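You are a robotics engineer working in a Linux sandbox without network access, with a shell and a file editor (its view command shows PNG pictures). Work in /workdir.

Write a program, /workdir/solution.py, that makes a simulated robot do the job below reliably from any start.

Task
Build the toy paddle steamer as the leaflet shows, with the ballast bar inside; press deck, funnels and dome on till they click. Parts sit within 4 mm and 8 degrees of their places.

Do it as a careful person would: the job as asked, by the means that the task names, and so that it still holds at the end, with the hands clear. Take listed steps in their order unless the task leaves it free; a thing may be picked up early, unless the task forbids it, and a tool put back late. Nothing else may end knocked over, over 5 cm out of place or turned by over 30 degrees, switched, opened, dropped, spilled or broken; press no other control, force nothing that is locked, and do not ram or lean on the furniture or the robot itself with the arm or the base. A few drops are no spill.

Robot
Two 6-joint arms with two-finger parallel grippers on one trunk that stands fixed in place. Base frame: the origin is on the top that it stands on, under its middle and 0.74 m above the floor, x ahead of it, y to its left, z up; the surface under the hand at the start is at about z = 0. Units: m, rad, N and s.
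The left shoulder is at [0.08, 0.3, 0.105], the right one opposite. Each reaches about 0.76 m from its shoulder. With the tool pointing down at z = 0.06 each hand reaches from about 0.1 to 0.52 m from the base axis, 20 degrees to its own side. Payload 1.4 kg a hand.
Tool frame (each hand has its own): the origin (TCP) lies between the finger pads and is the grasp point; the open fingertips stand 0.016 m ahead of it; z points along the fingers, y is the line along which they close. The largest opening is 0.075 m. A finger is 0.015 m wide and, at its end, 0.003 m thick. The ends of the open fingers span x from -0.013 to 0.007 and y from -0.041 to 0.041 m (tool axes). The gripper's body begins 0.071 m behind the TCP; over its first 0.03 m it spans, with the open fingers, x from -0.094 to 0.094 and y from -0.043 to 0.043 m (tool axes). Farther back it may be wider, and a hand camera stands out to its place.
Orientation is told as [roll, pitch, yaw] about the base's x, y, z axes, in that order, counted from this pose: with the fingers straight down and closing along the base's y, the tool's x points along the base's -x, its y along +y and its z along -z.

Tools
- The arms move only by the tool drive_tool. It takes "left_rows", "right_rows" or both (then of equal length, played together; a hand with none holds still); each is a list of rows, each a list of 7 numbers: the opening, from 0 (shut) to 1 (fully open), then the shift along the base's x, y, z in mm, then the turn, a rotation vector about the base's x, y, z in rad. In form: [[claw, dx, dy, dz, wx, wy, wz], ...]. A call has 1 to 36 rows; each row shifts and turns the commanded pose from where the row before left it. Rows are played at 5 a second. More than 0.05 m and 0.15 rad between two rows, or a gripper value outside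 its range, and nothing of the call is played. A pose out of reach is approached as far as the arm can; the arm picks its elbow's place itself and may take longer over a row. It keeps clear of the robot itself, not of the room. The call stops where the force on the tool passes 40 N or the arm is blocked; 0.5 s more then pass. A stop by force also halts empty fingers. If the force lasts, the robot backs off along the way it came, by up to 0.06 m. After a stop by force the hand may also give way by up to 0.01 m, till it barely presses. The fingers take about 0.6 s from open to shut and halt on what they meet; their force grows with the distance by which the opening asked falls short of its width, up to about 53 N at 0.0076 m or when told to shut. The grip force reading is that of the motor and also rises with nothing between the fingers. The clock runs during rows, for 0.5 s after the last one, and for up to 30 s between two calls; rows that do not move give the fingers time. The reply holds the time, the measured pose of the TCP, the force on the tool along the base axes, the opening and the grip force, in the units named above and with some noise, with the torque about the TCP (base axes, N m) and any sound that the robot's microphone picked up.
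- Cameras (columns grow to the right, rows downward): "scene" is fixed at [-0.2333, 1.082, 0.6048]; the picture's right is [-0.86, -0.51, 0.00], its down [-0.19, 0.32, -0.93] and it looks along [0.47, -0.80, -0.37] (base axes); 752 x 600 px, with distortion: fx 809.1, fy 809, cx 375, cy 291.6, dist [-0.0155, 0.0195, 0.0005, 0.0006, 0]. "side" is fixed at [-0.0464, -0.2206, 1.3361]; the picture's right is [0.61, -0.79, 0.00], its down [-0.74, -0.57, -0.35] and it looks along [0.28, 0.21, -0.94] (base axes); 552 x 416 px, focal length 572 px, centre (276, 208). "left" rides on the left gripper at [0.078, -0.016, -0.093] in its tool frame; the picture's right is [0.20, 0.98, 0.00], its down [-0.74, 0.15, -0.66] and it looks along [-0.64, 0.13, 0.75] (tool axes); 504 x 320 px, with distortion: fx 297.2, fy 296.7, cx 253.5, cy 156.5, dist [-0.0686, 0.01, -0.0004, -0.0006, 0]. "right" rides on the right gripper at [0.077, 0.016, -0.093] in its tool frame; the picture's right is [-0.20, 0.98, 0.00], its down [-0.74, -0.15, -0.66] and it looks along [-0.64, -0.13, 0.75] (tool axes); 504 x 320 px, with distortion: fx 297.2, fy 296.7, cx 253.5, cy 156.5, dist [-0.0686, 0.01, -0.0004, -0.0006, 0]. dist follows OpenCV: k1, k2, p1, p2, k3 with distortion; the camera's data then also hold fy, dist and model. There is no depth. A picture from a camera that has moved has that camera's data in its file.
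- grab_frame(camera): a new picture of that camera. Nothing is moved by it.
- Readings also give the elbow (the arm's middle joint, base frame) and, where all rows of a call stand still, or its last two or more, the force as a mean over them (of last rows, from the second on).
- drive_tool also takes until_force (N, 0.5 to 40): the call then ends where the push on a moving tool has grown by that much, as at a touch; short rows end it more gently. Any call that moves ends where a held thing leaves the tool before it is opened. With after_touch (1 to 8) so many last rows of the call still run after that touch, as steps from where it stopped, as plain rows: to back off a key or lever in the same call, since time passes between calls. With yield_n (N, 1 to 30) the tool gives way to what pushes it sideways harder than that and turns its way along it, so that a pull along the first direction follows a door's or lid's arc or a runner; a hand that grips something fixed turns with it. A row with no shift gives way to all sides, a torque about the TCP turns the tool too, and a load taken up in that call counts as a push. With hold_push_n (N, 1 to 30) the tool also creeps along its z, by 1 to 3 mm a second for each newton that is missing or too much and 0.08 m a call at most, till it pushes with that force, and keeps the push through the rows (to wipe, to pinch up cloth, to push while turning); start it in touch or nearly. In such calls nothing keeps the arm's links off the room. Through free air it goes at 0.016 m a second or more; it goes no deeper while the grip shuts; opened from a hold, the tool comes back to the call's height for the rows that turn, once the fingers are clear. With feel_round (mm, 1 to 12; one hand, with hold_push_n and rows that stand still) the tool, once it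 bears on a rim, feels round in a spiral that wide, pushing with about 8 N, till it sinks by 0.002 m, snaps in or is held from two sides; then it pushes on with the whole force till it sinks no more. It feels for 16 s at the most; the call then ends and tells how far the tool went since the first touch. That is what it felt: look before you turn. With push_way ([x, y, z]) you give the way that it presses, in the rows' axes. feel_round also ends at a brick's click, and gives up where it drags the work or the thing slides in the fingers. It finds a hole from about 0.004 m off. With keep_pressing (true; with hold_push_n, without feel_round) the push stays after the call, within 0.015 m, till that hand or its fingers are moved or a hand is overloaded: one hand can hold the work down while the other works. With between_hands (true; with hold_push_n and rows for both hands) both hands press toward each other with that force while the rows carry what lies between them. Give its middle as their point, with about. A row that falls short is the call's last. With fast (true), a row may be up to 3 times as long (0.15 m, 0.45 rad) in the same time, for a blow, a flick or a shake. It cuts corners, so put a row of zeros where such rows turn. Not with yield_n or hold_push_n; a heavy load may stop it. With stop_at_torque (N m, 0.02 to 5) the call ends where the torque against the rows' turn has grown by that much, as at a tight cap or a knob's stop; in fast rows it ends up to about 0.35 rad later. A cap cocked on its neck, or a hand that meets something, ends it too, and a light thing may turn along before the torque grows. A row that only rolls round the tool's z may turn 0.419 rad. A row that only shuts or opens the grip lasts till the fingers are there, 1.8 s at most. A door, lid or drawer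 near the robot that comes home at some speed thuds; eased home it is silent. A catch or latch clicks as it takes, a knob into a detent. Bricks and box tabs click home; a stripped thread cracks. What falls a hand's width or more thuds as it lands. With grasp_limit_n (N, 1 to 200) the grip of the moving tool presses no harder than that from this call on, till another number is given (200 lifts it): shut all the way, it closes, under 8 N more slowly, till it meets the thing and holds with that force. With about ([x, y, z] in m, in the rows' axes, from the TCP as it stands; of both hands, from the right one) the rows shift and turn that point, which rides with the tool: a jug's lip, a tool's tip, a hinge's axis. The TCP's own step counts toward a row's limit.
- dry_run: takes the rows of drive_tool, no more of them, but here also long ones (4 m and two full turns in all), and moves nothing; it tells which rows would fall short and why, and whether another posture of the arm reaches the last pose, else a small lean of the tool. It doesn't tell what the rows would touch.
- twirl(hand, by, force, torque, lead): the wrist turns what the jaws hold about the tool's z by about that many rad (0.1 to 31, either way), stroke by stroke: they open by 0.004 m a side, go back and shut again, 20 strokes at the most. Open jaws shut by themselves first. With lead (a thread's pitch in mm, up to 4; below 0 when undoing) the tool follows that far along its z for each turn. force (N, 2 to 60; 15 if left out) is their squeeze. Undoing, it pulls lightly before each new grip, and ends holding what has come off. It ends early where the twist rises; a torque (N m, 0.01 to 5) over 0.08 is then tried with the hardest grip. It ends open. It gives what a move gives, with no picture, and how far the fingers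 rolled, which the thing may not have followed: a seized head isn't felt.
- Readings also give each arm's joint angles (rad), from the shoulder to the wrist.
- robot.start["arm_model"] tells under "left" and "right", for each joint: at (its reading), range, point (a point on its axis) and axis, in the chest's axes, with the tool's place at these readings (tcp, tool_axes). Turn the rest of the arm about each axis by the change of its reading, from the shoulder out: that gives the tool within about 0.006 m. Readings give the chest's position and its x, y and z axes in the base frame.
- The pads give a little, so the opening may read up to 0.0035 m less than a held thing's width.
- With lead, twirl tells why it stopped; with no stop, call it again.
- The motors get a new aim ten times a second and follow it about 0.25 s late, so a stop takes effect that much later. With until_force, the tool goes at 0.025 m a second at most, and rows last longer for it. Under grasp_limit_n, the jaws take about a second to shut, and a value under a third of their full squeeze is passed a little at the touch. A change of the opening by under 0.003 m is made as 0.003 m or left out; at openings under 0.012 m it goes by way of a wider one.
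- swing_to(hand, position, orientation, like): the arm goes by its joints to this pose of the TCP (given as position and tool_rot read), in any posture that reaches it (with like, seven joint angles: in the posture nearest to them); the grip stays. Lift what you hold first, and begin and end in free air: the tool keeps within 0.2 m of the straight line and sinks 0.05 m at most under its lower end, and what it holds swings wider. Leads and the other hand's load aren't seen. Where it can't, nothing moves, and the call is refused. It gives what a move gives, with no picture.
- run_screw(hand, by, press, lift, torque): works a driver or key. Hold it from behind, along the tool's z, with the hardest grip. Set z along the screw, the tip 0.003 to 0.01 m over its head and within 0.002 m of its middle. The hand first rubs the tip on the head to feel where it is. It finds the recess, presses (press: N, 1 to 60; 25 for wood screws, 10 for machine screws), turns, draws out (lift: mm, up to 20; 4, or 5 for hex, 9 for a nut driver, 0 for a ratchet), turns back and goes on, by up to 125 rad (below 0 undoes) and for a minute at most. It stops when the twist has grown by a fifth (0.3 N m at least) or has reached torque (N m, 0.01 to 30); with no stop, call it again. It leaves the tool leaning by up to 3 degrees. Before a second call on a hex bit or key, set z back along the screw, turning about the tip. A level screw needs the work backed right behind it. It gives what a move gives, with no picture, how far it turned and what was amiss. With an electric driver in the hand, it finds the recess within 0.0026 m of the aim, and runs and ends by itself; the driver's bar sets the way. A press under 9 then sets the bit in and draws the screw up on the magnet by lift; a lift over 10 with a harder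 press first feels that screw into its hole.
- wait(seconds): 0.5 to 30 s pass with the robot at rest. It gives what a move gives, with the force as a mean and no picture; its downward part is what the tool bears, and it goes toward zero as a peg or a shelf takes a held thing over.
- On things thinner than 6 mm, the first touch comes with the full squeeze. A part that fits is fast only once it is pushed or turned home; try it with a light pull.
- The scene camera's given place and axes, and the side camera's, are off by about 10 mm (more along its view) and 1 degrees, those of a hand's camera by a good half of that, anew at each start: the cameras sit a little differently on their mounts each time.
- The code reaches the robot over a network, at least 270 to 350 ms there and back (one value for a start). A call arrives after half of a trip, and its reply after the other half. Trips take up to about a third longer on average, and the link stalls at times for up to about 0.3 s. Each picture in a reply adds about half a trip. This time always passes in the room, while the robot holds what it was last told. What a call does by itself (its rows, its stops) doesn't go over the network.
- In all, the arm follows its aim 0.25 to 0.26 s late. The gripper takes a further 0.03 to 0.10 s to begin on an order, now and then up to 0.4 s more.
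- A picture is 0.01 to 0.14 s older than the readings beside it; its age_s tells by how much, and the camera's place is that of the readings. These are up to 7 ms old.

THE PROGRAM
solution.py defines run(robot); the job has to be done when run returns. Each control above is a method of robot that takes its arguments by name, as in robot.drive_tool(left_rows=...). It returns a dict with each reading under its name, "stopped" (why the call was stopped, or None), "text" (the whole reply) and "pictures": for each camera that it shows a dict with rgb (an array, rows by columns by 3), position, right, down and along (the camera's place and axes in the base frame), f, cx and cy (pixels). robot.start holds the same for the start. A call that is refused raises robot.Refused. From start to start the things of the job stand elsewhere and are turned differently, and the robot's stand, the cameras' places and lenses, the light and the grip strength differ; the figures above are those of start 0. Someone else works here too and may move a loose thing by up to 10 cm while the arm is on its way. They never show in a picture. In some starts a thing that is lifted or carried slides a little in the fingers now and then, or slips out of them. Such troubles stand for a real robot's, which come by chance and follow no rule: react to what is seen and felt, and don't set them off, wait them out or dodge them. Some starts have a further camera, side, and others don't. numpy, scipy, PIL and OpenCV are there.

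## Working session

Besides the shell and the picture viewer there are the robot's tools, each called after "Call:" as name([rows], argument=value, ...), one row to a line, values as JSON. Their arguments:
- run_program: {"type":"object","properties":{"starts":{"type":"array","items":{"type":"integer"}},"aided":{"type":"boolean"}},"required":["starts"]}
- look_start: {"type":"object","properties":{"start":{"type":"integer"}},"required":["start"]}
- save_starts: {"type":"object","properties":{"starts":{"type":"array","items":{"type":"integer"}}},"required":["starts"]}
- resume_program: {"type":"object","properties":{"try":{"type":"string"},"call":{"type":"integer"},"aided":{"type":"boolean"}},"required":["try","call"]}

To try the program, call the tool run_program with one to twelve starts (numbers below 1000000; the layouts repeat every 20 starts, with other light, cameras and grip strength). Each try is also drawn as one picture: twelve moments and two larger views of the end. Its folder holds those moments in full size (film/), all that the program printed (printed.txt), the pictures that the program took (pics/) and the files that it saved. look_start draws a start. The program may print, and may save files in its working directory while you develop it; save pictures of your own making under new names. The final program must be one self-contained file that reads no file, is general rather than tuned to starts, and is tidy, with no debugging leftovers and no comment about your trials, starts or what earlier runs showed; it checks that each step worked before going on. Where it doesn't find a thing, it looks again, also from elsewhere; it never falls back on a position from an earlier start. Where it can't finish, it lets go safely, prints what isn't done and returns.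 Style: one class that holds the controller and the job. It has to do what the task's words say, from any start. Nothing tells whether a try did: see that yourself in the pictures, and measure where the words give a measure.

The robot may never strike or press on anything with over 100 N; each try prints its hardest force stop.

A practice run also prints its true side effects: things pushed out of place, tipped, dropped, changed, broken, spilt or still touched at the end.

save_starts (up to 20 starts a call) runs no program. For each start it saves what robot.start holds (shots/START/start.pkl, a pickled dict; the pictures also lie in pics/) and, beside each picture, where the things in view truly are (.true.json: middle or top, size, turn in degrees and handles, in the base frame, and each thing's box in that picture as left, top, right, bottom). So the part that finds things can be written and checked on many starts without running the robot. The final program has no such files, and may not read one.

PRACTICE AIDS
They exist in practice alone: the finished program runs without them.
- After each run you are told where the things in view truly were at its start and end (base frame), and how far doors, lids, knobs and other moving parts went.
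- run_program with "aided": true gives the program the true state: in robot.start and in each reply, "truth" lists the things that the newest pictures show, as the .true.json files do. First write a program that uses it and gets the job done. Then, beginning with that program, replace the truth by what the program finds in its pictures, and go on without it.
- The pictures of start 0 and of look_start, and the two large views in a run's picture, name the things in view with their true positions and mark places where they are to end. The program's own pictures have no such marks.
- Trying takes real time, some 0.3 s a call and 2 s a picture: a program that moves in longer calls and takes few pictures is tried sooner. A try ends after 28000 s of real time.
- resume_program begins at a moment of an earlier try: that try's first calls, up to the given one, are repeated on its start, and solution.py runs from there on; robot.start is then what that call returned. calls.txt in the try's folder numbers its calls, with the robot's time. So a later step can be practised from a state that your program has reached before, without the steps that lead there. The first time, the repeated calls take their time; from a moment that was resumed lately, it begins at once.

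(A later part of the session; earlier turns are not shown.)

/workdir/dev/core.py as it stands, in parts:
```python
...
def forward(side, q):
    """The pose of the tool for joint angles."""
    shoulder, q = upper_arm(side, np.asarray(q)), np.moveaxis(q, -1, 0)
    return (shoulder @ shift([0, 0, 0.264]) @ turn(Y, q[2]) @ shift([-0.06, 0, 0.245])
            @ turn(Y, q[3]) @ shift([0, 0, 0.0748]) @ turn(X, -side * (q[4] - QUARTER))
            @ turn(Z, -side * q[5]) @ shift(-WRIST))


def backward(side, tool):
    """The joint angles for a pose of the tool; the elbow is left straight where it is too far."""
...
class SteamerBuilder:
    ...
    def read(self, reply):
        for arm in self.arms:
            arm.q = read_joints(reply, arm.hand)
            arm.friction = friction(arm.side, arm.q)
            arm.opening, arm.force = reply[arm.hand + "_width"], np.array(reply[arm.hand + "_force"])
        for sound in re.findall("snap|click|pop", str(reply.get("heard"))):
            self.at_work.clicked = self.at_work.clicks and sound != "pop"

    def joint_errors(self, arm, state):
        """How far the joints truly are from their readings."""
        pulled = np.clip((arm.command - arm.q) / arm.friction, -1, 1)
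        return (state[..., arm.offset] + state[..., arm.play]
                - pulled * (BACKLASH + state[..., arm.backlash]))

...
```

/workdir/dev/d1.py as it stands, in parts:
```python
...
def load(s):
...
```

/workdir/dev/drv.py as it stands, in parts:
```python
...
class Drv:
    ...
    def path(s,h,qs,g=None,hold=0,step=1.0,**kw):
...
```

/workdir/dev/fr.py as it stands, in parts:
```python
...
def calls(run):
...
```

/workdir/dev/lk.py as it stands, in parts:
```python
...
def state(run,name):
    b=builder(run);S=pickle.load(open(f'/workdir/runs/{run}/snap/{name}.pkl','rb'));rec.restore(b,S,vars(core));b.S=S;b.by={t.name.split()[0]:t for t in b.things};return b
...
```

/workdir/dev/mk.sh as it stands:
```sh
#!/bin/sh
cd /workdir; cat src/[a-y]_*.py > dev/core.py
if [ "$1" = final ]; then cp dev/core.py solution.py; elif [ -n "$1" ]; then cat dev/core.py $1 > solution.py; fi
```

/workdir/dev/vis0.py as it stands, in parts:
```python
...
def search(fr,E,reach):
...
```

```bash
cd /workdir && grep -v "   dry" runs/038_start267/log.txt | cut -c1-200 | head -20; grep "   dry" runs/038_start267/log.txt | cut -c1-250 | awk 'NR%8==1'; ls runs/038_start267/snap; cd dev; export OMP_NUM_THREADS=1; python - <<'E'
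from lk import *
import re
np.set_printoptions(precision=2,suppress=True,linewidth=190)
f=sorted(glob.glob('../runs/038_start267/snap/plan_*'),key=lambda s:int(s[:-4].split('_')[-1]))[0]
b=state('038_start267',os.path.basename(f)[:-4]);arm=b.arms[0]
print(b.state[arm.slot]*1000,b.joint_errors(arm,b.state)*1000)
C=pickle.load(open('../runs/038_start267/calls.pkl','rb'))
L={int(m[1]):m[2] for m in re.finditer(r'   dry (\d+) (.*)',open('../runs/038_start267/log.txt').read())}
k=0
for c in C:
    if c[1]!='dry_run' or c[0]<=int(f[:-4].split('_')[-1]):continue
    k+=1
    if k%4:continue
    rows=np.array(c[2]['left_rows']);T=forward(1,arm.command);Ts=[]
    for r in rows:
        T=T.copy();T[:3,3]+=r[1:4]/1000;T[:3,:3]=Rotation.from_rotvec(r[4:]).as_matrix()@T[:3,:3];Ts.append(T)
    T=Ts[-2];m=re.search(r'short: (rows? [\d, .]+).*?short by ([\d.]+)',L.get(c[0],''))
    print(c[0],len(rows),'w%.0f'%(rows[0,0]*75),T[:3,3]*1000,'z',T[:3,2],'x',T[:3,0],'q',backward(1,T),m and m.groups())
E
```

```text
> fall_in_step left #84 t=0
> fall_in_step right #85 t=239
> locate ballast bar #86 t=240
  look left ballast bar #89 
  look left ballast bar #92 
  recognise ballast bar #92 0.83:62@133,366 0.69:34@131,367 0.38:-10@96,367 0.41:-18@102,353
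 examine ballast bar #92x6 True [132.2 369.1   7.8] y98 t88 truth [133. 368.  10.] y99 t90 est-true [-0.8  1.1 -2.2]
  EXC plan ballast bar RuntimeError('no hand can get at the ballast bar')
  File "solution.py", line 2316, in job
  File "solution.py", line 1884, in plan
  File "solution.py", line 1883, in plan
    raise RuntimeError(f"no hand can get at the {part.name}")
RuntimeError: no hand can get at the ballast bar

   dry 93 left hand would fall short: row .. 14 (row 11: the arm would meet the robot's body; short by 0.024 m and 0.0 rad; no clear posture reaches the last pose from here)
   dry 101 left hand would fall short: row .. 14 (row 11: the arm would meet the robot's body; short by 0.024 m and 0.0 rad; no clear posture reaches the last pose from here)
   dry 109 left hand would fall short: row .. 14 (row 11: the arm would meet the robot's body; short by 0.019 m and 0.0 rad; no clear posture reaches the last pose from here)
   dry 117 left hand would fall short: row .. 12 (row 9: the arm would meet the robot's body; short by 0.023 m and 0.0 rad; no clear posture reaches the last pose from here)
   dry 125 left hand would fall short: row .. 14 (row 11: the arm would meet the robot's body; short by 0.021 m and 0.0 rad; no clear posture reaches the last pose from here)
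   dry 133 left hand would fall short: row .. 11 (row 8: the arm would meet the robot's body; short by 0.015 m and 0.0 rad; no clear posture reaches the last pose from here)
   dry 141 left hand would fall short: row .. 14 (row 11: the arm would meet the robot's body; short by 0.024 m and 0.0 rad; no clear posture reaches the last pose from here)
   dry 149 left hand would fall short: row .. 11 (row 8: the arm would meet the robot's body; short by 0.015 m and 0.0 rad; no clear posture reaches the last pose from here)
   dry 157 left hand would fall short: row .. 14 (row 11: the arm would meet the robot's body; short by 0.024 m and 0.0 rad; no clear posture reaches the last pose from here)
   dry 165 left hand would fall short: row .. 14 (row 11: the arm would meet the robot's body; short by 0.019 m and 0.0 rad; no clear posture reaches the last pose from here)
   dry 173 left hand would fall short: row .. 14 (row 11: the arm would meet the robot's body; short by 0.019 m and 0.0 rad; no clear posture reaches the last pose from here)
   dry 181 left hand would fall short: row .. 6 (row 2: the arm would meet the robot's body; short by 0.004 m and 0.052 rad; no clear posture reaches the last pose from here)
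   dry 189 left hand would fall short: row .. 12 (row 9: the arm would meet the robot's body; short by 0.023 m and 0.0 rad; no clear posture reaches the last pose from here)
   dry 197 left hand would fall short: row .. 13 (row 8: the arm would meet the robot's body; short by 0.005 m and 0.0 rad; no clear posture reaches the last pose from here)
look_89.pkl
look_92.pkl
plan_128.pkl
plan_92.pkl
start.pkl
[  4.08   4.16  -5.01   4.03 -23.55   0.03] [ -6.04  10.95   6.9   -7.46 -34.93  37.18]
96 14 w26 [119.69 378.32  15.55] z [ 0.01 -0.3  -0.95] x [ 0.07 -0.95  0.3 ] q [-1.26 -0.13  2.5   1.05  1.47  0.37] ('row .. 14 ', '0.024')
100 14 w26 [119.59 379.12  17.85] z [ 0.01 -0.3  -0.95] x [ 0.07 -0.95  0.3 ] q [-1.26 -0.13  2.49  1.07  1.47  0.37] ('row .. 14 ', '0.024')
104 14 w26 [119.79 377.62  13.15] z [ 0.01 -0.3  -0.95] x [ 0.07 -0.95  0.3 ] q [-1.26 -0.12  2.51  1.04  1.47  0.37] ('row .. 14 ', '0.024')
108 14 w26 [121.19 365.32  14.05] z [ 0.01 -0.3  -0.95] x [ 0.07 -0.95  0.3 ] q [-1.22 -0.18  2.55  1.05  1.46  0.4 ] ('row .. 14 ', '0.019')
112 14 w26 [121.09 366.12  16.35] z [ 0.01 -0.3  -0.95] x [ 0.07 -0.95  0.3 ] q [-1.23 -0.18  2.54  1.06  1.46  0.4 ] ('row .. 14 ', '0.019')
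116 12 w26 [119.99 377.62  15.55] z [-0.01 -0.13 -0.99] x [ 0.07 -0.99  0.13] q [-1.18 -0.33  2.58  1.02  1.53  0.46] ('row .. 12 ', '0.023')
120 12 w26 [119.99 378.02  18.05] z [-0.01 -0.13 -0.99] x [ 0.07 -0.99  0.13] q [-1.18 -0.34  2.57  1.03  1.53  0.46] ('row .. 12 ', '0.023')
124 13 w26 [119.29 380.42  17.45] z [ 0.03 -0.46 -0.89] x [ 0.06 -0.88  0.46] q [-1.31  0.07  2.41  1.12  1.43  0.29] ('row .. 13 ', '0.005')
128 14 w26 [120.79 367.12  16.05] z [ 0.03 -0.46 -0.89] x [ 0.06 -0.88  0.46] q [-1.28  0.03  2.47  1.1   1.41  0.32] ('row .. 14 ', '0.021')
132 14 w26 [119.69 378.32  15.55] z [ 0.01 -0.3  -0.95] x [ 0.07 -0.95  0.3 ] q [-1.26 -0.13  2.5   1.05  1.47  0.37] ('row .. 14 ', '0.024')
136 11 w28 [122.19 378.02  16.75] z [-0.24  0.03 -0.97] x [ 0.07 -1.   -0.05] q [-0.87 -0.34  2.56  1.06  1.77  0.79] ('row .. 11 ', '0.015')
140 12 w28 [121.59 378.82  16.75] z [-0.22 -0.14 -0.96] x [ 0.07 -0.99  0.13] q [-0.99 -0.19  2.5   1.07  1.68  0.65] ('row .. 12 ', '0.005')
144 12 w28 [121.59 378.82  16.75] z [-0.22 -0.14 -0.96] x [ 0.07 -0.99  0.13] q [-0.99 -0.19  2.5   1.07  1.68  0.65] ('row .. 12 ', '0.005')
148 12 w28 [122.59 367.52  17.35] z [-0.2  -0.31 -0.93] x [ 0.07 -0.95  0.3 ] q [-1.04 -0.06  2.46  1.12  1.59  0.56] ('row .. 12 ', '0.011')
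152 14 w26 [119.79 377.62  13.15] z [ 0.01 -0.3  -0.95] x [ 0.07 -0.95  0.3 ] q [-1.26 -0.12  2.51  1.04  1.47  0.37] ('row .. 14 ', '0.024')
156 11 w28 [123.09 366.52  17.65] z [-0.22 -0.14 -0.97] x [ 0.07 -0.99  0.13] q [-0.95 -0.23  2.53  1.09  1.67  0.69] ('row .. 11 ', '0.012')
160 11 w28 [123.09 366.52  17.65] z [-0.22 -0.14 -0.97] x [ 0.07 -0.99  0.13] q [-0.95 -0.23  2.53  1.09  1.67  0.69] ('row .. 11 ', '0.012')
164 6 w28 [120.99 380.62  18.85] z [-0.2  -0.31 -0.93] x [ 0.07 -0.95  0.3 ] q [-1.08 -0.02  2.42  1.12  1.61  0.53] ('row .. 6 ', '0.005')
168 14 w26 [121.19 365.32  14.05] z [ 0.01 -0.3  -0.95] x [ 0.07 -0.95  0.3 ] q [-1.22 -0.18  2.55  1.05  1.46  0.4 ] ('row .. 14 ', '0.019')
172 11 w28 [121.49 379.22  19.15] z [-0.22 -0.14 -0.96] x [ 0.07 -0.99  0.13] q [-1.   -0.19  2.49  1.09  1.68  0.64] ('row .. 11 ', '0.014')
176 11 w28 [122.19 378.02  14.35] z [-0.24  0.03 -0.97] x [ 0.07 -1.   -0.05] q [-0.87 -0.34  2.57  1.04  1.77  0.79] ('row .. 11 ', '0.015')
180 11 w28 [122.19 378.02  14.35] z [-0.24  0.03 -0.97] x [ 0.07 -1.   -0.05] q [-0.87 -0.34  2.57  1.04  1.77  0.79] ('row .. 11 ', '0.015')
184 6 w28 [121.09 379.82  16.55] z [-0.2  -0.31 -0.93] x [ 0.07 -0.95  0.3 ] q [-1.08 -0.02  2.43  1.11  1.61  0.53] ('row .. 6 ', '0.004')
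188 11 w28 [123.09 366.12  15.15] z [-0.22 -0.14 -0.97] x [ 0.07 -0.99  0.13] q [-0.94 -0.22  2.53  1.08  1.67  0.69] ('row .. 11 ', '0.013')
192 12 w26 [119.99 377.62  15.55] z [-0.01 -0.13 -0.99] x [ 0.07 -0.99  0.13] q [-1.18 -0.33  2.58  1.02  1.53  0.46] ('row .. 12 ', '0.023')
196 12 w26 [119.99 378.02  18.05] z [-0.01 -0.13 -0.99] x [ 0.07 -0.99  0.13] q [-1.18 -0.34  2.57  1.03  1.53  0.46] ('row .. 12 ', '0.023')
200 13 w26 [119.29 380.42  17.45] z [ 0.03 -0.46 -0.89] x [ 0.06 -0.88  0.46] q [-1.31  0.07  2.41  1.12  1.43  0.29] ('row .. 13 ', '0.005')
204 14 w26 [120.79 367.12  16.05] z [ 0.03 -0.46 -0.89] x [ 0.06 -0.88  0.46] q [-1.28  0.03  2.47  1.1   1.41  0.32] ('row .. 14 ', '0.021')
```

```bash
cd /workdir && sh dev/mk.sh final && cmp solution.py dev/solution_036.py && echo same && wc -l solution.py && ls src dev | head -80
```

```text
same
2298 solution.py
dev:
__pycache__
b1.py
b2.py
b3.py
ba.py
ba2.py
baview.py
boot.py
cal0.py
cal1.py
cal2.py
cal3.py
cal4.py
cl.py
core.py
core_032.py
d1.py
d2.py
d3.py
d4.py
d5.py
drops.txt
drv.py
dry23.pkl
e1.py
e2.py
e3.py
e4.py
e5.py
e6.py
e7.py
e8.py
ed.py
elb.py
er.py
ex1.py
exm.py
fd.py
fing.pkl
fing0.py
fing1.py
fp.py
fr.py
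fr2.py
fr3.py
fr4.py
fr5.py
fr6.py
fr7.py
fr8.py
fx.py
fx0.pkl
fx1.pkl
fx2.py
gl.py
gt.py
gt21.pkl
gt23.pkl
gt26.pkl
gt27.pkl
gt29.pkl
gt30.pkl
gt31.pkl
gt33.pkl
gt34.pkl
gt37.pkl
h1.py
h2.py
h3.py
h4.py
hu.py
k1.pkl
k1.py
k2.py
k3.py
k4.py
kin.py
kin0.py
lay.py
```

```bash
cd /workdir && cat src/c_kit*
```

```text
# ---------------------------------------------------------------------------------------------
# The kit: what each part looks like, how it may lie, where it is gripped and where it belongs
# ---------------------------------------------------------------------------------------------

UPRIGHT, UPSIDE_DOWN = np.eye(4), turn(X, HALF)
ON_SIDE, ON_OTHER_SIDE = turn(X, QUARTER), turn(X, -QUARTER)
ROUND = turn(Z, np.arange(24) * np.pi / 12)
ROUND_EITHER_WAY = np.vstack([ROUND, ROUND @ UPSIDE_DOWN])
BOARD_TOP = 0.009
BOARD_HALF = np.array([0.15, 0.36])
LEDGES = BOARD_TOP + np.array([9, 39, 73]) * MM     # about the heights of the boat's floor, deck and roof


def grip(centre, width, closing=UPRIGHT, short=0.0, cost=0.0, seats=True):
    """The jaws close along the y axis of `closing`, with the pads `short` mm before `centre`.

    `seats` is false for a grip that only serves to move the part to a better spot.
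    """
    return Record(frame=shift(np.multiply(centre, MM)) @ closing, width=width * MM,
                  short=short * MM, cost=cost, seats=seats)


def item(name, shape, rests=(UPRIGHT,), usual=1, twins=(UPRIGHT,), tips_from=(), grips=(), carrier=None,
         seat=(0, 0, 0), mouths=(0,), play=1.3, slant=None, weight=0.1, covers=None, pressed_at=None,
         sight=0.35, stand=None, bare=None):
    """One thing of the job.

    rests: the ways it can lie, of which the first `usual` are looked for first
    twins: the turns that leave it looking the same
    tips_from: slanted ways to put it down, from which it tips upright by itself
    carrier, seat: the part that takes it, and its place there
    mouths: the heights above its seat at which it has to find its way into a fit
    play: how far off to the side it may be there
    slant: for a part that goes into a pocket corner first, its slopes along x and y on the way in
    weight: in N
    covers: the part that it shuts in
    pressed_at: for a part that has to click, where one of two fingertips can press it down
    sight: the highest slope (its sine) at which the camera should look while the part is put on
    stand: the holder in which it is handed out
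    bare: its shape once it is out of a holder that hides some of it
    """
    return Record(name=name, shape=shape, rests=np.array(rests), usual=usual, twins=np.array(twins),
                  tips_from=tips_from, grips=grips, carrier=carrier, seat=shift(np.multiply(seat, MM)),
                  mouths=np.multiply(mouths, MM), play=play * MM, slant=slant, weight=weight,
                  covers=covers, sight=sight, stand=stand, in_stand=bool(stand), bare=bare or shape,
                  clicks=pressed_at is not None, pressed_at=np.multiply(pressed_at or 0, MM),
                  members=[name], grasps=None, tried_grasps=[], clicked=False, presses=0, tries=0)


def grasps_of(part, askew):
    """All the ways to hold a part: poses of the tool in its frame, with widths and costs.

    With `askew`, there are also some whose jaws are not square to it, to get it out of a tight spot.
    """
    own = cKDTree(part.shape.points)
    ways = (turn(Y, np.arange(36) * HALF / 18)[:, None] @ turn(Z, [0, HALF])).reshape(-1, 4, 4)
    found = []
    for hold in part.grips:
        closing = [hand_balls(hold.width + play) for play in (0.032, 0.017, 0.002)]
        centres, radii = map(np.concatenate, zip(*closing))
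        for short, cost in [(0, 0), (0.0025, 0.15), (0.005, 0.8)]:
            tools = hold.frame @ ways @ shift(-PAD - [0, 0, hold.short + short])
            free = (own.query(apply(tools, centres))[0] > radii).all(axis=1)
            found += [(tool, hold.width, hold.cost + cost, hold.seats) for tool in tools[free]]
    if askew:
        found += [(tool @ skew, width + 0.002, cost + 1, False) for tool, width, cost, _ in found
                  for skew in shift(PAD) @ turn(X, [-0.22, 0.22]) @ shift(-PAD)]
    tools, widths, costs, seats = map(np.array, zip(*found))
    return Record(tools=tools, widths=widths, costs=costs, seats=seats)


def foot_of(part, pose):
    """The corners of a part that are lowest in that pose."""
    heights = apply(pose, part.shape.corners)[:, 2]
    return part.shape.corners[heights < heights.min() + MM]


def backed_off(part, tool):
    """A grasp drawn back along the fingers till their tips are well clear of the part."""
    return tool @ shift([0, 0, apply(inverse(tool), part.shape.corners)[:, 2].min() - TIP[2] - 0.015])


def leaflet_steps():
    """The loose parts in the order in which the leaflet puts them on."""
    along_x, along_z = turn(Z, QUARTER), ON_SIDE

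    ballast = item(
        "ballast bar", solid((STEEL, box(29.1, 9.1, 7.95))), [UPRIGHT, ON_SIDE], 2,
        twins=[UPRIGHT] + [turn(axis, HALF) for axis in (X, Y, Z)], tips_from=[turn(X, 0.44)],
        grips=[grip((0, 0, 0), 20, short=1), grip((0, 0, 0), 60, along_x, cost=0.5, seats=False),
               grip((0, 0, 0), 16, along_z, seats=False)]
        + [grip((x, 0, 0), width, closing, short=1, cost=2, seats=False)
           for x in (-13, 13) for width, closing in [(20, UPRIGHT), (16, along_z)]],
        carrier="hull", seat=(0, 0, 13.8), mouths=[7.5], slant=(0.07, 0.2), weight=1.5)

    wheel = item(
        "paddle wheel",
        solid((YELLOW, rod(24, 23, 26)), (YELLOW, rod(24, -26, -23)), (YELLOW, rod(4, -39.7, 39.7)),
              (BULK, rod(21, -23, 23))),
        [ON_SIDE, turn(X, 0.6)], twins=ROUND_EITHER_WAY,
        grips=[grip((0, 0, 0), 52, along_z, short=17), grip((0, 0, 24), 48, cost=1)],
        carrier="hull", seat=(-124.1, 0, 33.5), mouths=[33, 13.2], play=1.5,
        stand=solid(*[(WOOD, box(15, (side * 28.5, side * 37), (0, 31))) for side in (1, -1)]))
    wheel.seat = wheel.seat @ ON_SIDE

    deck = item(
        "deck",
        solid((WOOD, box(86, 29, (0, 11))), (BLACK, peg(5.7, 11, 31.7, -69.2)),
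              (WHITE, peg(3.9, 11, 61.2, -34)), (WHITE, peg(3.9, 11, 61.2, 6)),
              (WHITE, peg(3.9, 11, 24.1, 74.2))),
        [UPRIGHT, ON_SIDE, ON_OTHER_SIDE, *turn(X, [2.05, -2.05])],
        grips=[grip((6, 0, 40), 7.8, closing) for closing in ROUND[:12:2]]
        + [grip((0, 0, 5.5), 58, short=2.5, cost=1)],
        carrier="hull", seat=(0, 0, 29), mouths=[9], slant=(0.035, 0.13), weight=0.5,
        covers="ballast bar", pressed_at=(6, 15, 11))

    lifebuoy = item(
        "lifebuoy", ring_solid(ORANGE, 11.6, 5.1), twins=ROUND_EITHER_WAY,
        grips=[grip((0, 0, 0), 33.4, short=0.7)], carrier="deck", seat=(-69.2, 0, 16.1), mouths=[19])

    barrel = item(
        "barrel",
        solid((GREEN, lathe([(9.4, 0), (10.35, 4.4), (10.35, 21.6), (9.4, 26)])),
              (BLACK, rod(10.55, 4.9, 6.9)), (BLACK, rod(10.55, 19.1, 21.1)),
              (HOLE, rod(4.4, -0.05, 5))), [UPRIGHT, ON_SIDE, UPSIDE_DOWN], 2, ROUND,
        grips=[grip((0, 0, 14), 20.4), grip((0, 0, 20), 20.4, cost=0.3)],
        carrier="deck", seat=(74.2, 0, 11), mouths=[12.5], sight=-0.4)

    cabin = item(
        "cabin",
        solid((WHITE, box(52, 23, (0, 27.8))), *[(HOLE, rod(4.3, -0.05, 27.85, x)) for x in (-39, 1)],
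              *[(BLACK, box((x - 6.4, x + 6.4), 23.2, (7.8, 19.6))) for x in range(-38, 39, 19)]),
        [UPRIGHT, ON_SIDE, ON_OTHER_SIDE], tips_from=turn(X, [0.85, -0.85]),
        grips=[grip((0, 0, 14), 46), grip((0, 0, 14), 28, along_z)]
        + [grip((x, 0, 14), 46, cost=0.7) for x in (-25, 25)]
        + [grip((x, 0, 14), 46, cost=2, seats=False) for x in (-40, 40)],
        carrier="deck", seat=(5, 0, 11), mouths=[49.5])

    roof = item(
        "roof",
        solid((BLUE, box(55, 26, (0, 9))), *[(HOLE, rod(4.25, -0.05, 9.05, x)) for x in (-39, 1)],
              (BLUE, np.vstack([box((29.1, 42.9), 6.9, (9, 19.3)), box((30.6, 41.4), 5.4, (20.8,))]))),
        [UPRIGHT, turn(Y, -3.0)], tips_from=turn(Y, [1.2, -1.2, 1.35, -1.35]),
        grips=[grip((0, 0, 4.5), 52)] + [grip((x, 0, 4.5), 52, cost=0.7) for x in (-25, 25)],
        carrier="deck", seat=(5, 0, 39), mouths=[21.5], covers="cabin",
        stand=solid((WOOD, box(48, 18, (0, 9.5)))))

    funnel = solid((BLACK, rod(10.9, 0, 43.8)), (YELLOW, rod(11.05, 26.8, 36)),
                   (HOLE, rod(4.2, -0.05, 5)), (HOLE, rod(6.9, 38, 43.85)))
    funnels = [item(name, funnel, [ON_SIDE, UPRIGHT, UPSIDE_DOWN], 1, ROUND,
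                    grips=[grip((0, 0, 24), 22), grip((0, 0, 33), 22, cost=0.2)],
                    carrier="deck", seat=(x, 0, 48), mouths=[12.5], covers="roof",
                    pressed_at=(0, 7.5, 43.8))
               for name, x in [("rear funnel", -34), ("front funnel", 6)]]

    wheelhouse = item(
        "wheelhouse",
        solid((WHITE, box(15.9, 15.9, (0, 29.8))), (WHITE, peg(3.9, 29.8, 37.8)),
              (BLACK, box(11, 16.1, (17.3, 26.1))), (BLACK, box(16.1, 11, (17.3, 26.1))),
              (HOLE, box(7.5, 7.5, (-0.05, 5)))), [UPRIGHT, ON_SIDE, turn(X, 2.6)], twins=ROUND[::6],
        grips=[grip((0, 0, 16), 32)], carrier="roof", seat=(36, 0, 9), mouths=[11.5])

    dome = item(
        "dome",
        solid((RED, lathe([(18.9, 0), (18.9, 8.2), (13.5, 13), (7, 16.1), (1, 18.3)])),
              (HOLE, rod(4.3, -0.05, 5))),
        [UPRIGHT, UPSIDE_DOWN, turn(X, 2.8), ON_SIDE], twins=ROUND,
        grips=[grip((0, 0, 5), 38, short=0.8)],
        carrier="wheelhouse", seat=(0, 0, 30), mouths=[7.5], pressed_at=(0, 7, 16))

    pole = [(BLUE, rod(3.7, 0, 52.6)), (BLUE, rod(7.7, 52.6, 65.6)),
            (YELLOW, lathe([(6, 65.6), (6, 75.1), (3, 79.8)]))]
    mast = item(
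        "mast", solid(*pole, (BULK, rod(4.2, -0.3, 15.4))), [UPRIGHT, turn(X, QUARTER - 0.075)], twins=ROUND,
        grips=[grip((0, 0, 59), 15.4)], carrier="hull", seat=(118, 0, 37.7), mouths=[18], play=0.5,
        stand=solid((WOOD, rod(10, 0, 15.4))), bare=solid(*pole))

    return [ballast, wheel, deck, lifebuoy, barrel, cabin, roof, *funnels, wheelhouse, dome, mast]
```

```bash
cd /workdir && cat src/h_plan*
```

```text
    # -----------------------------------------------------------------------------------------
    # Choosing the hand, the grasp and, if need be, a stop on the way
    # -----------------------------------------------------------------------------------------

    def strain(self, arm, q):
        """A cost for postures near the end of a joint's range or of the arm's reach.

        The reach that an arm gains by a forward offset is not relied on.
        """
        room, offset = joint_room(q), self.state[arm.slot][0]
        cost, able = np.interp(room, [0.03, 0.08, 0.15, 0.25], [3, 1, 0.3, 0], left=np.inf), room >= 0.03
        cost[able] += (6 * ramp(q[able, 2] - 0.36 * ramp(offset, 0.01, 0.025), 0.75, 0.4)
                       + 6 * ramp(abs(offset) * fading(arm.side, q[able], offset), 0.003, 0.012))
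        return cost

    def awkwardness(self, arm, tools, widths, rise, surroundings, seating=None):
        """A cost for poses of the tool that it also has to rise from; infinite where it can't.

        `seating` is the part that is put on or pressed home at these poses, if any.
        """
        cost, downward = np.full(tools.shape[:-2], np.inf), tools[..., 2, 2] < -0.15
        cost[downward] = np.maximum(*[self.strain(arm, self.readings_for(arm, lifted(tools[downward], height)))
                                      for height in (0, rise)])
        able, sight = np.isfinite(cost), tools[..., 2, :3] @ arm.camera.local[:3, 2]
        cost += 1.5 * (1 + tools[..., 2, 2]) + 2 * ramp(sight, -0.7, 0.1)
        if seating:
            cost += 8 * ramp(sight - seating.sight, 0, 0.3)
        if seating and seating.clicks:
            q = self.readings_for(arm, tools[able])
            cost[able] += 2 * ramp(joint_room(q + push_lead(arm.side, q, 25)), 0, -0.2)
        for width in np.unique(widths):
            some = able & (widths == width)
            opening = min(width + JAW_PLAY, FULL_OPENING)
            centres, radii = hand_balls(opening)
            placed = apply(tools[some], centres)
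            floor = (self.height_of(placed) - radii).min(axis=-1)
            fine = np.where(floor > 0, 3 * ramp(floor, 0.002, 0), np.inf)
            if surroundings:
                room = np.minimum(np.sign(floor), motor_room(arm.side, tools[some], surroundings))
                for drawn_back in (0, 0.03):
                    free = room > -0.003
                    balls = placed[free] - drawn_back * tools[some][free, None, :3, 2]
                    near = surroundings.query(balls, eps=0.05, distance_upper_bound=0.08)[0]
                    room[free] = np.minimum(room[free], (near - radii).min(axis=-1))
                fine += np.interp(room / MM, [-3, 0, 3, 8], [30, 4, 1, 0], left=np.inf)
                free = np.isfinite(fine)
                own = self.own_room(arm, lifted(tools[some][free, None], [0, rise, 0.05]), opening).min(axis=1)
                fine[free] += np.interp(own / MM, [0, 5, 15], [2.5, 0.8, 0], left=np.inf)
            cost[some] += fine
        return cost

    def tried_before(self, in_vain, tools):
        """A cost for poses of the tool that are like one of those that have been tried in vain."""
        return sum(1.5 * ramp((tools[..., :3, :3] * tried[:3, :3]).sum(axis=(-2, -1)), 2.5, 3)
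                   * (norm(tools[..., :3, 3] - tried[:3, 3]) < 0.02) for tried in in_vain)

    def grasp_costs(self, part, pose, rise, surroundings=None, seating=None):
        """The cost of holding a part at a pose, for each arm, twin and grasp."""
        tools = (pose @ part.twins)[:, None] @ part.grasps.tools
        costs = [self.awkwardness(arm, tools, part.grasps.widths, rise, surroundings, seating)
                 for arm in self.arms]
        return costs + part.grasps.costs / 2 + self.tried_before(part.tried_grasps, tools)

    def stops_for(self, part, surroundings):
        """Poses in which a part can be put down, at the freest spots of the board."""
        spots = apply(self.pose_of(self.board),
                      np.mgrid[-0.14:0.15:0.01, -0.35:0.36:0.01, BOARD_TOP:1].reshape(3, -1).T)
        room = np.minimum(surroundings.query(spots + [0, 0, 0.015])[0], self.on_board(spots) + 0.03)
        upright = (self.pose_of(part) @ part.twins)[:, 2, 2].max() > 0.7
        lying = np.vstack([headings(part, rest, 12) @ resting(part.shape, rest)
                           for rest in (part.rests if upright else (*part.rests, *part.tips_from))])
        points, stops = thinned(part.shape.points, 0.008), []
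        for _ in range(5):
            spot = spots[room.argmax()]
            room[norm(spots - spot) < 0.1] = -1
            placed = apply(shift(spot) @ lying, points)
            free = surroundings.query(placed, distance_upper_bound=0.02)[0].min(axis=1) > 0.01
            stops += list(shift(spot) @ lying[free])
        return stops

    def costs_ahead(self, costs):
        """From the costs of the grasps at the seat and at each stop, those of going on to the seat."""
        ahead = costs[:1]
        for _ in range(3):
            onward = STOP_COST + (costs[1:] + ahead.min(axis=0)).min(axis=(1, 2), keepdims=True)
            ahead = np.vstack([costs[:1], costs[1:] + onward])
        return ahead

    def plan(self, part, askew=False):
        """The arm and grasp with which to take a part, and its next stop; None for its seat."""
        part.grasps = grasps_of(part, askew)
        pose, tools = self.pose_of(part), part.twins[:, None] @ part.grasps.tools
        surroundings = self.surroundings(part)
        taking = self.grasp_costs(part, pose, 0.02, surroundings)
        seating = self.grasp_costs(part, self.seat_of(part), part.mouths[0] + HOVER, surroundings, part)
        costs = np.where(part.grasps.seats, seating.min(axis=1), np.inf)[None]
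        stops, checked, refusals = [None], {0}, 0
        while refusals < MOST_REFUSALS:
            if len(stops) == 1 and (taking.min(axis=1) + costs).min() > STOP_COST:
                stops += self.stops_for(part, surroundings)
                costs = np.array([*costs] + [self.grasp_costs(part, at, 0.02).min(axis=1) for at in stops[1:]])
            total = taking.min(axis=1) + self.costs_ahead(costs)
            if np.isinf(total.min()):
                break
            stop, side, grasp = np.unravel_index(total.argmin(), total.shape)
            twin = taking[side, :, grasp].argmin()
            arm, tool, width = self.arms[side], tools[twin, grasp], part.grasps.widths[grasp]
            way = [pose @ backed_off(part, tool), pose @ tool, lifted(pose @ tool, 0.025)]
            if stop not in checked:
                checked.add(stop)
                costs[stop] = self.grasp_costs(part, stops[stop], 0.02, surroundings).min(axis=1)
            elif self.reaches(arm, way, min(width + JAW_PLAY, FULL_OPENING)):
                return Record(arm=arm, tool=tool, width=width, stop=stops[stop], cost=total.min())
            else:
                refusals += 1
                taking[side] += self.tried_before([pose @ tool], pose @ tools) / 2
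                taking[side, twin, grasp] = np.inf
        if askew:
            raise RuntimeError(f"no hand can get at the {part.name}")
        return self.plan(part, askew=True)
```

```bash
cd /workdir && cat src/g_move*
```

```text
    # -----------------------------------------------------------------------------------------
    # Moving the arms
    # -----------------------------------------------------------------------------------------

    def tool_at(self, arm, q):
        """Where the tool truly is at such readings of the joints."""
        return motion(self.state[arm.slot]) @ forward(arm.side, q + self.joint_errors(arm, self.state))

    def readings_for(self, arm, tool):
        """What the joints read when the tool truly is at that pose, in their range or not."""
        foot = motion(self.state[arm.slot])
        return backward(arm.side, inverse(foot) @ tool) - self.joint_errors(arm, self.state)

    def posture_for(self, arm, tool):
        return posture(arm.side, forward(arm.side, self.readings_for(arm, tool)))

    def drive(self, arm, commands, pace=1.0, rest=1, **options):
        """Plays the rows that lead the arm's command through the given joint angles."""
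        path = [arm.command]
        for goal in np.clip(commands, JOINT_LOW, JOINT_HIGH):
            steps = 6 * steps_between(forward(arm.side, np.linspace(path[-1], goal, 7)))
            count = max(norm(steps[:, :3]).max() / 0.045, norm(steps[:, 3:]).max() / 0.14) / pace
            path += list(np.linspace(path[-1], goal, int(count) + 2)[1:])
        rows = rows_for(arm.side, path + path[-1:] * rest, arm.claw)
        for first in range(0, len(rows), 36):
            reply = self.robot.drive_tool(**{arm.hand + "_rows": rows[first:first + 36]}, **options)
            self.read(reply)
            if reply["stopped"] or "out of reach" in reply["text"]:
                for each in self.arms:
                    each.command, each.in_step = each.q, False
                raise RuntimeError(f"the {arm.hand} arm stopped: {reply['stopped'] or 'out of reach'}")
        arm.command = path[-1]

    def fall_in_step(self, arm):
        """After a stop the commanded pose is not known; a swing on the spot sets it anew."""
        tool = forward(arm.side, arm.command)
        angles = Rotation.from_matrix((tool @ FINGERS_DOWN)[:3, :3]).as_euler("xyz")
        with suppress(self.robot.Refused):
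            self.read(self.robot.swing_to(hand=arm.hand, position=tool[:3, 3].tolist(),
                                          orientation=angles.tolist()))
            arm.in_step = True

    def reaches(self, arm, tools, opening):
        """Asks the robot whether the arm gets to these poses, one after the other, clear of its body."""
        self.make_room_for(arm)
        first, *others = [self.posture_for(arm, tool) for tool in tools]
        up, onward = self.route(arm, first)
        if self.own_room(arm, self.tool_at(arm, np.array(onward + others)), opening).min() < -0.002:
            return False
        way = subdivided([arm.q, *up, *onward], 0.3)[-33:]
        path = [arm.command, *way[1:], *np.add([first, *others], OVERSHOOT)]
        rows = rows_for(arm.side, path, opening / FULL_OPENING)
        return "fall short" not in self.robot.dry_run(**{arm.hand + "_rows": rows})["text"]

    def lead(self, arm, q, ways):
        """How far joints are to be commanded ahead to turn those ways (1 or -1); with 0 they are slack."""
        weight = SAG + (arm.load.weight if arm.load else 0)
        return ways * (friction(arm.side, q) + np.where(ways > 0, *arm.sticking)) - push_lead(arm.side, q, weight)

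    def slack(self, arm):
        """The command under which no joint is pulled either way."""
        return arm.q + self.lead(arm, arm.q, 0)

    def follow(self, arm, postures, **options):
        """Moves through postures, commanding each joint ahead by as much as friction holds it back."""
        at, ways, commands = arm.q, np.clip((arm.command - self.slack(arm)) / arm.friction, -1, 1), []
        for q in postures:
            moving = np.abs(q - at) > 0.0006
            ways, at = np.where(moving, np.sign(q - at), ways), np.where(moving, q, at)
            commands.append(at + self.lead(arm, at, ways))
        self.drive(arm, commands, **options)

    def glide(self, arm, tool, stride=0.006, bias=(0, 0, 0)):
        """Moves the tool to a pose in a straight line; all the while it is drawn aside by `bias`."""
        poses = shift(bias) @ straight(self.pose_of(arm), tool, stride)
        self.follow(arm, [self.posture_for(arm, pose) for pose in poses])

    def nudge(self, arm, step):
        """Turns joints by small angles, and learns how hard they stick.

        Under a steady pull a joint sticks and then jumps; a short pull moves it more finely.
        """
        goal, slack = arm.q + step, self.slack(arm)
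        pulled = arm.q + self.lead(arm, arm.q, np.sign(step))
        if np.abs(step).max() < 0.012:
            self.drive(arm, [slack, *[pulled + PULSE_GAIN * step] * 2, slack], rest=0)
        else:
            shares = np.linspace(1, 0, int(np.abs(step).max() / 0.02) + 3)**1.3
            self.drive(arm, pulled + np.outer(1 - shares, step), rest=2)
        joints = (step < 0).astype(int), np.arange(6)
        short = np.clip(np.sign(step) * (goal - arm.q), -0.005, 0.008)
        arm.sticking[joints] = np.clip(arm.sticking[joints] + 0.6 * short, -0.6 * arm.friction, 0.02)

    def line_up(self, arm, goal, points, tolerance):
        """Nudges the joints till no point that rides with the tool is off its goal by the tolerance."""
        def distance():
            return norm(misses(arm.side, arm.q, goal, points, 1)[:-1].mean(axis=0))

        farthest = distance() + 0.006
        for leniency in np.linspace(1, 1.7, 8):
            around = misses(arm.side, arm.q + 1e-5 * np.eye(7, 6, -1), goal, points, tolerance)
            miss, slopes = around[0], (around[1:] - around[0]).reshape(6, -1) / 1e-5
            if norm(miss).max() < leniency:
                return
            for joints in JOINT_SETS:
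                step, some = np.zeros(6), slopes[joints]
                step[joints] = np.linalg.solve(some @ some.T + 400 * np.eye(len(joints)), -some @ miss.ravel())
                step = (arm.q + step).clip(JOINT_LOW + 0.02, JOINT_HIGH - 0.02) - arm.q
                step[np.abs(slopes).max(axis=1) * np.abs(step) < 0.4] = 0
                if norm(miss + (step @ slopes).reshape(-1, 3)).max() < 0.8 * leniency:
                    break
            self.nudge(arm, step)
            if distance() > farthest:
                break
        if distance() > 0.006:
            arm.sticking[:], arm.in_step = 0, False
            raise RuntimeError(f"something is in the way of the {arm.hand} hand")

    def sink(self, arm, level=0.0):
        """Lowers the tool gently, with the shoulder alone; tells whether it gets down to a level."""
        stride = 0.005
        while stride < 0.009 and self.pose_of(arm)[2, 3] > level:
            height = forward(arm.side, arm.q)[2, 3]
            command = dipped(arm.side, arm.q, stride) + self.lead(arm, arm.q, SHOULDER)
            self.drive(arm, np.linspace(arm.command, command, 4)[1:])
            if height - forward(arm.side, arm.q)[2, 3] < 0.0012:
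                stride += 0.003
        return self.pose_of(arm)[2, 3] <= level

    def shuffle(self, arm, tool, way):
        """Walks the load on from a pose of the tool in short hops; at a wall the soft wrist gives way.

        After each hop the load is set down with a wiggle.
        """
        goal = arm.q
        for distance in np.array([0, 2.5, 5, 7.5, 10]) * MM:
            height = self.tool_at(arm, np.r_[arm.q[:3], goal[3:]])[2, 3]
            goal = self.posture_for(arm, lifted(shift(distance * way) @ tool, height - tool[2, 3]))
            ways = np.clip((goal - arm.q) / 0.002 - 0.5 * SHOULDER, -1, 1)
            hop = goal + self.lead(arm, goal, ways)
            down = dipped(arm.side, goal, 0.004) + self.lead(arm, goal, ways * [1, 0, 1, 1, 1, 0] + SHOULDER)
            self.drive(arm, [hop, hop, down - WIGGLE, down - WIGGLE, down + WIGGLE, down + WIGGLE, down], rest=0)

    def set_opening(self, arm, width):
        arm.claw = min(width / FULL_OPENING, 1.0)
        self.drive(arm, [arm.command], grasp_limit_n=GRIP_FORCE)

    def surroundings(self, without=None):
        """A search tree of points on everything that a hand must not touch, but for the table."""
        points = [apply(pose, shape.points) for shape, pose in self.solids(without)]
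        return cKDTree(np.vstack(points + self.fences), balanced_tree=False, compact_nodes=False)

    def own_room(self, arm, tools, opening):
        """How much nearer the hand may come to the robot itself, by its readings as well as in truth."""
        centres, radii = hand_balls(opening)
        hand = centres[:-1] * [1, arm.side, 1], radii[:-1]
        return np.minimum(body_room(arm.side, self.readings_for(arm, tools) + OVERSHOOT, *hand),
                          body_room(arm.side, backward(arm.side, tools), *hand) + 0.004)

    def height_of(self, points):
        """How far points are above the board or the table."""
        return points[..., 2] - BOARD_TOP * (self.on_board(points) > -0.005)

    def clearance(self, arm, tools, surroundings):
        """How near the hand and its load come to anything, for each pose of the tool."""
        opening = round(max(arm.opening, arm.claw * FULL_OPENING), 3)
        centres, radii = hand_balls(opening)
        own = self.own_room(arm, tools, opening)
        if arm.load:
            load = apply(arm.hold, thinned(arm.load.shape.points, 0.008))
            own = np.minimum(own, body_room(arm.side, backward(arm.side, tools), load, 0))
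            centres, radii = np.vstack([centres, load]), np.r_[radii, np.full(len(load), 0.002)]
        placed = apply(tools, centres)
        near = np.minimum(surroundings.query(placed, eps=0.1, distance_upper_bound=0.1)[0], self.height_of(placed))
        motor = motor_room(arm.side, tools, surroundings)
        return np.min([(near - radii).min(axis=-1), motor, own + 0.008], axis=0)

    def route(self, arm, goal):
        """Postures that lead up as far as is needed to clear everything, and on across and down."""
        surroundings = self.surroundings(arm.load)
        ends = [self.pose_of(arm), self.tool_at(arm, goal)]
        routes = []
        for drawn_in, height in product((0, 0.5, 1), np.arange(0.03, 0.3, 0.025)):
            rises = [np.unique(np.linspace(0, max(height - end[2, 3], 0), 4)) for end in ends]
            up, down = [[self.posture_for(arm, tool) for tool in lifted(end, rise)]
                        for end, rise in zip(ends, rises)]
            tops = np.array([up[-1], down[-1]])
            across = [tops[0], *(tops + drawn_in * (PARKED - tops) * [0, 1, 1, 1, 1, 0]), tops[1]]
            room = min(self.clearance(arm, self.tool_at(arm, subdivided(across, 0.06)), surroundings).min(),
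                       self.own_room(arm, self.tool_at(arm, np.array(up + down)), 0.05).min() + 0.018)
            routes.append((room, up[1:], across[1:3] * bool(drawn_in) + down[::-1]))
            if room > 0.018:
                break
        return max(routes, key=lambda route: route[0])[1:]

    def make_room_for(self, arm):
        for other in self.arms:
            if other is not arm and norm(other.q - PARKED) > 0.2:
                self.travel(other, PARKED)

    def travel(self, arm, goal, opening=None):
        """Goes to a posture by a free way, after the other arm has been parked."""
        if goal is not PARKED:
            self.make_room_for(arm)
        arm.sticking /= 2
        claw = arm.claw
        arm.claw = new_claw = claw if opening is None or arm.load else opening / FULL_OPENING
        up, onward = self.route(arm, goal)
        if up and new_claw != claw:
            arm.claw = claw
            self.follow(arm, up, rest=0)
            up, arm.claw = [], new_claw
        self.follow(arm, up + onward, pace=0.7 if arm.load else 1.0, rest=2)
        if not arm.in_step or np.abs(arm.q - goal).max() > 0.05:
            self.fall_in_step(arm)
```

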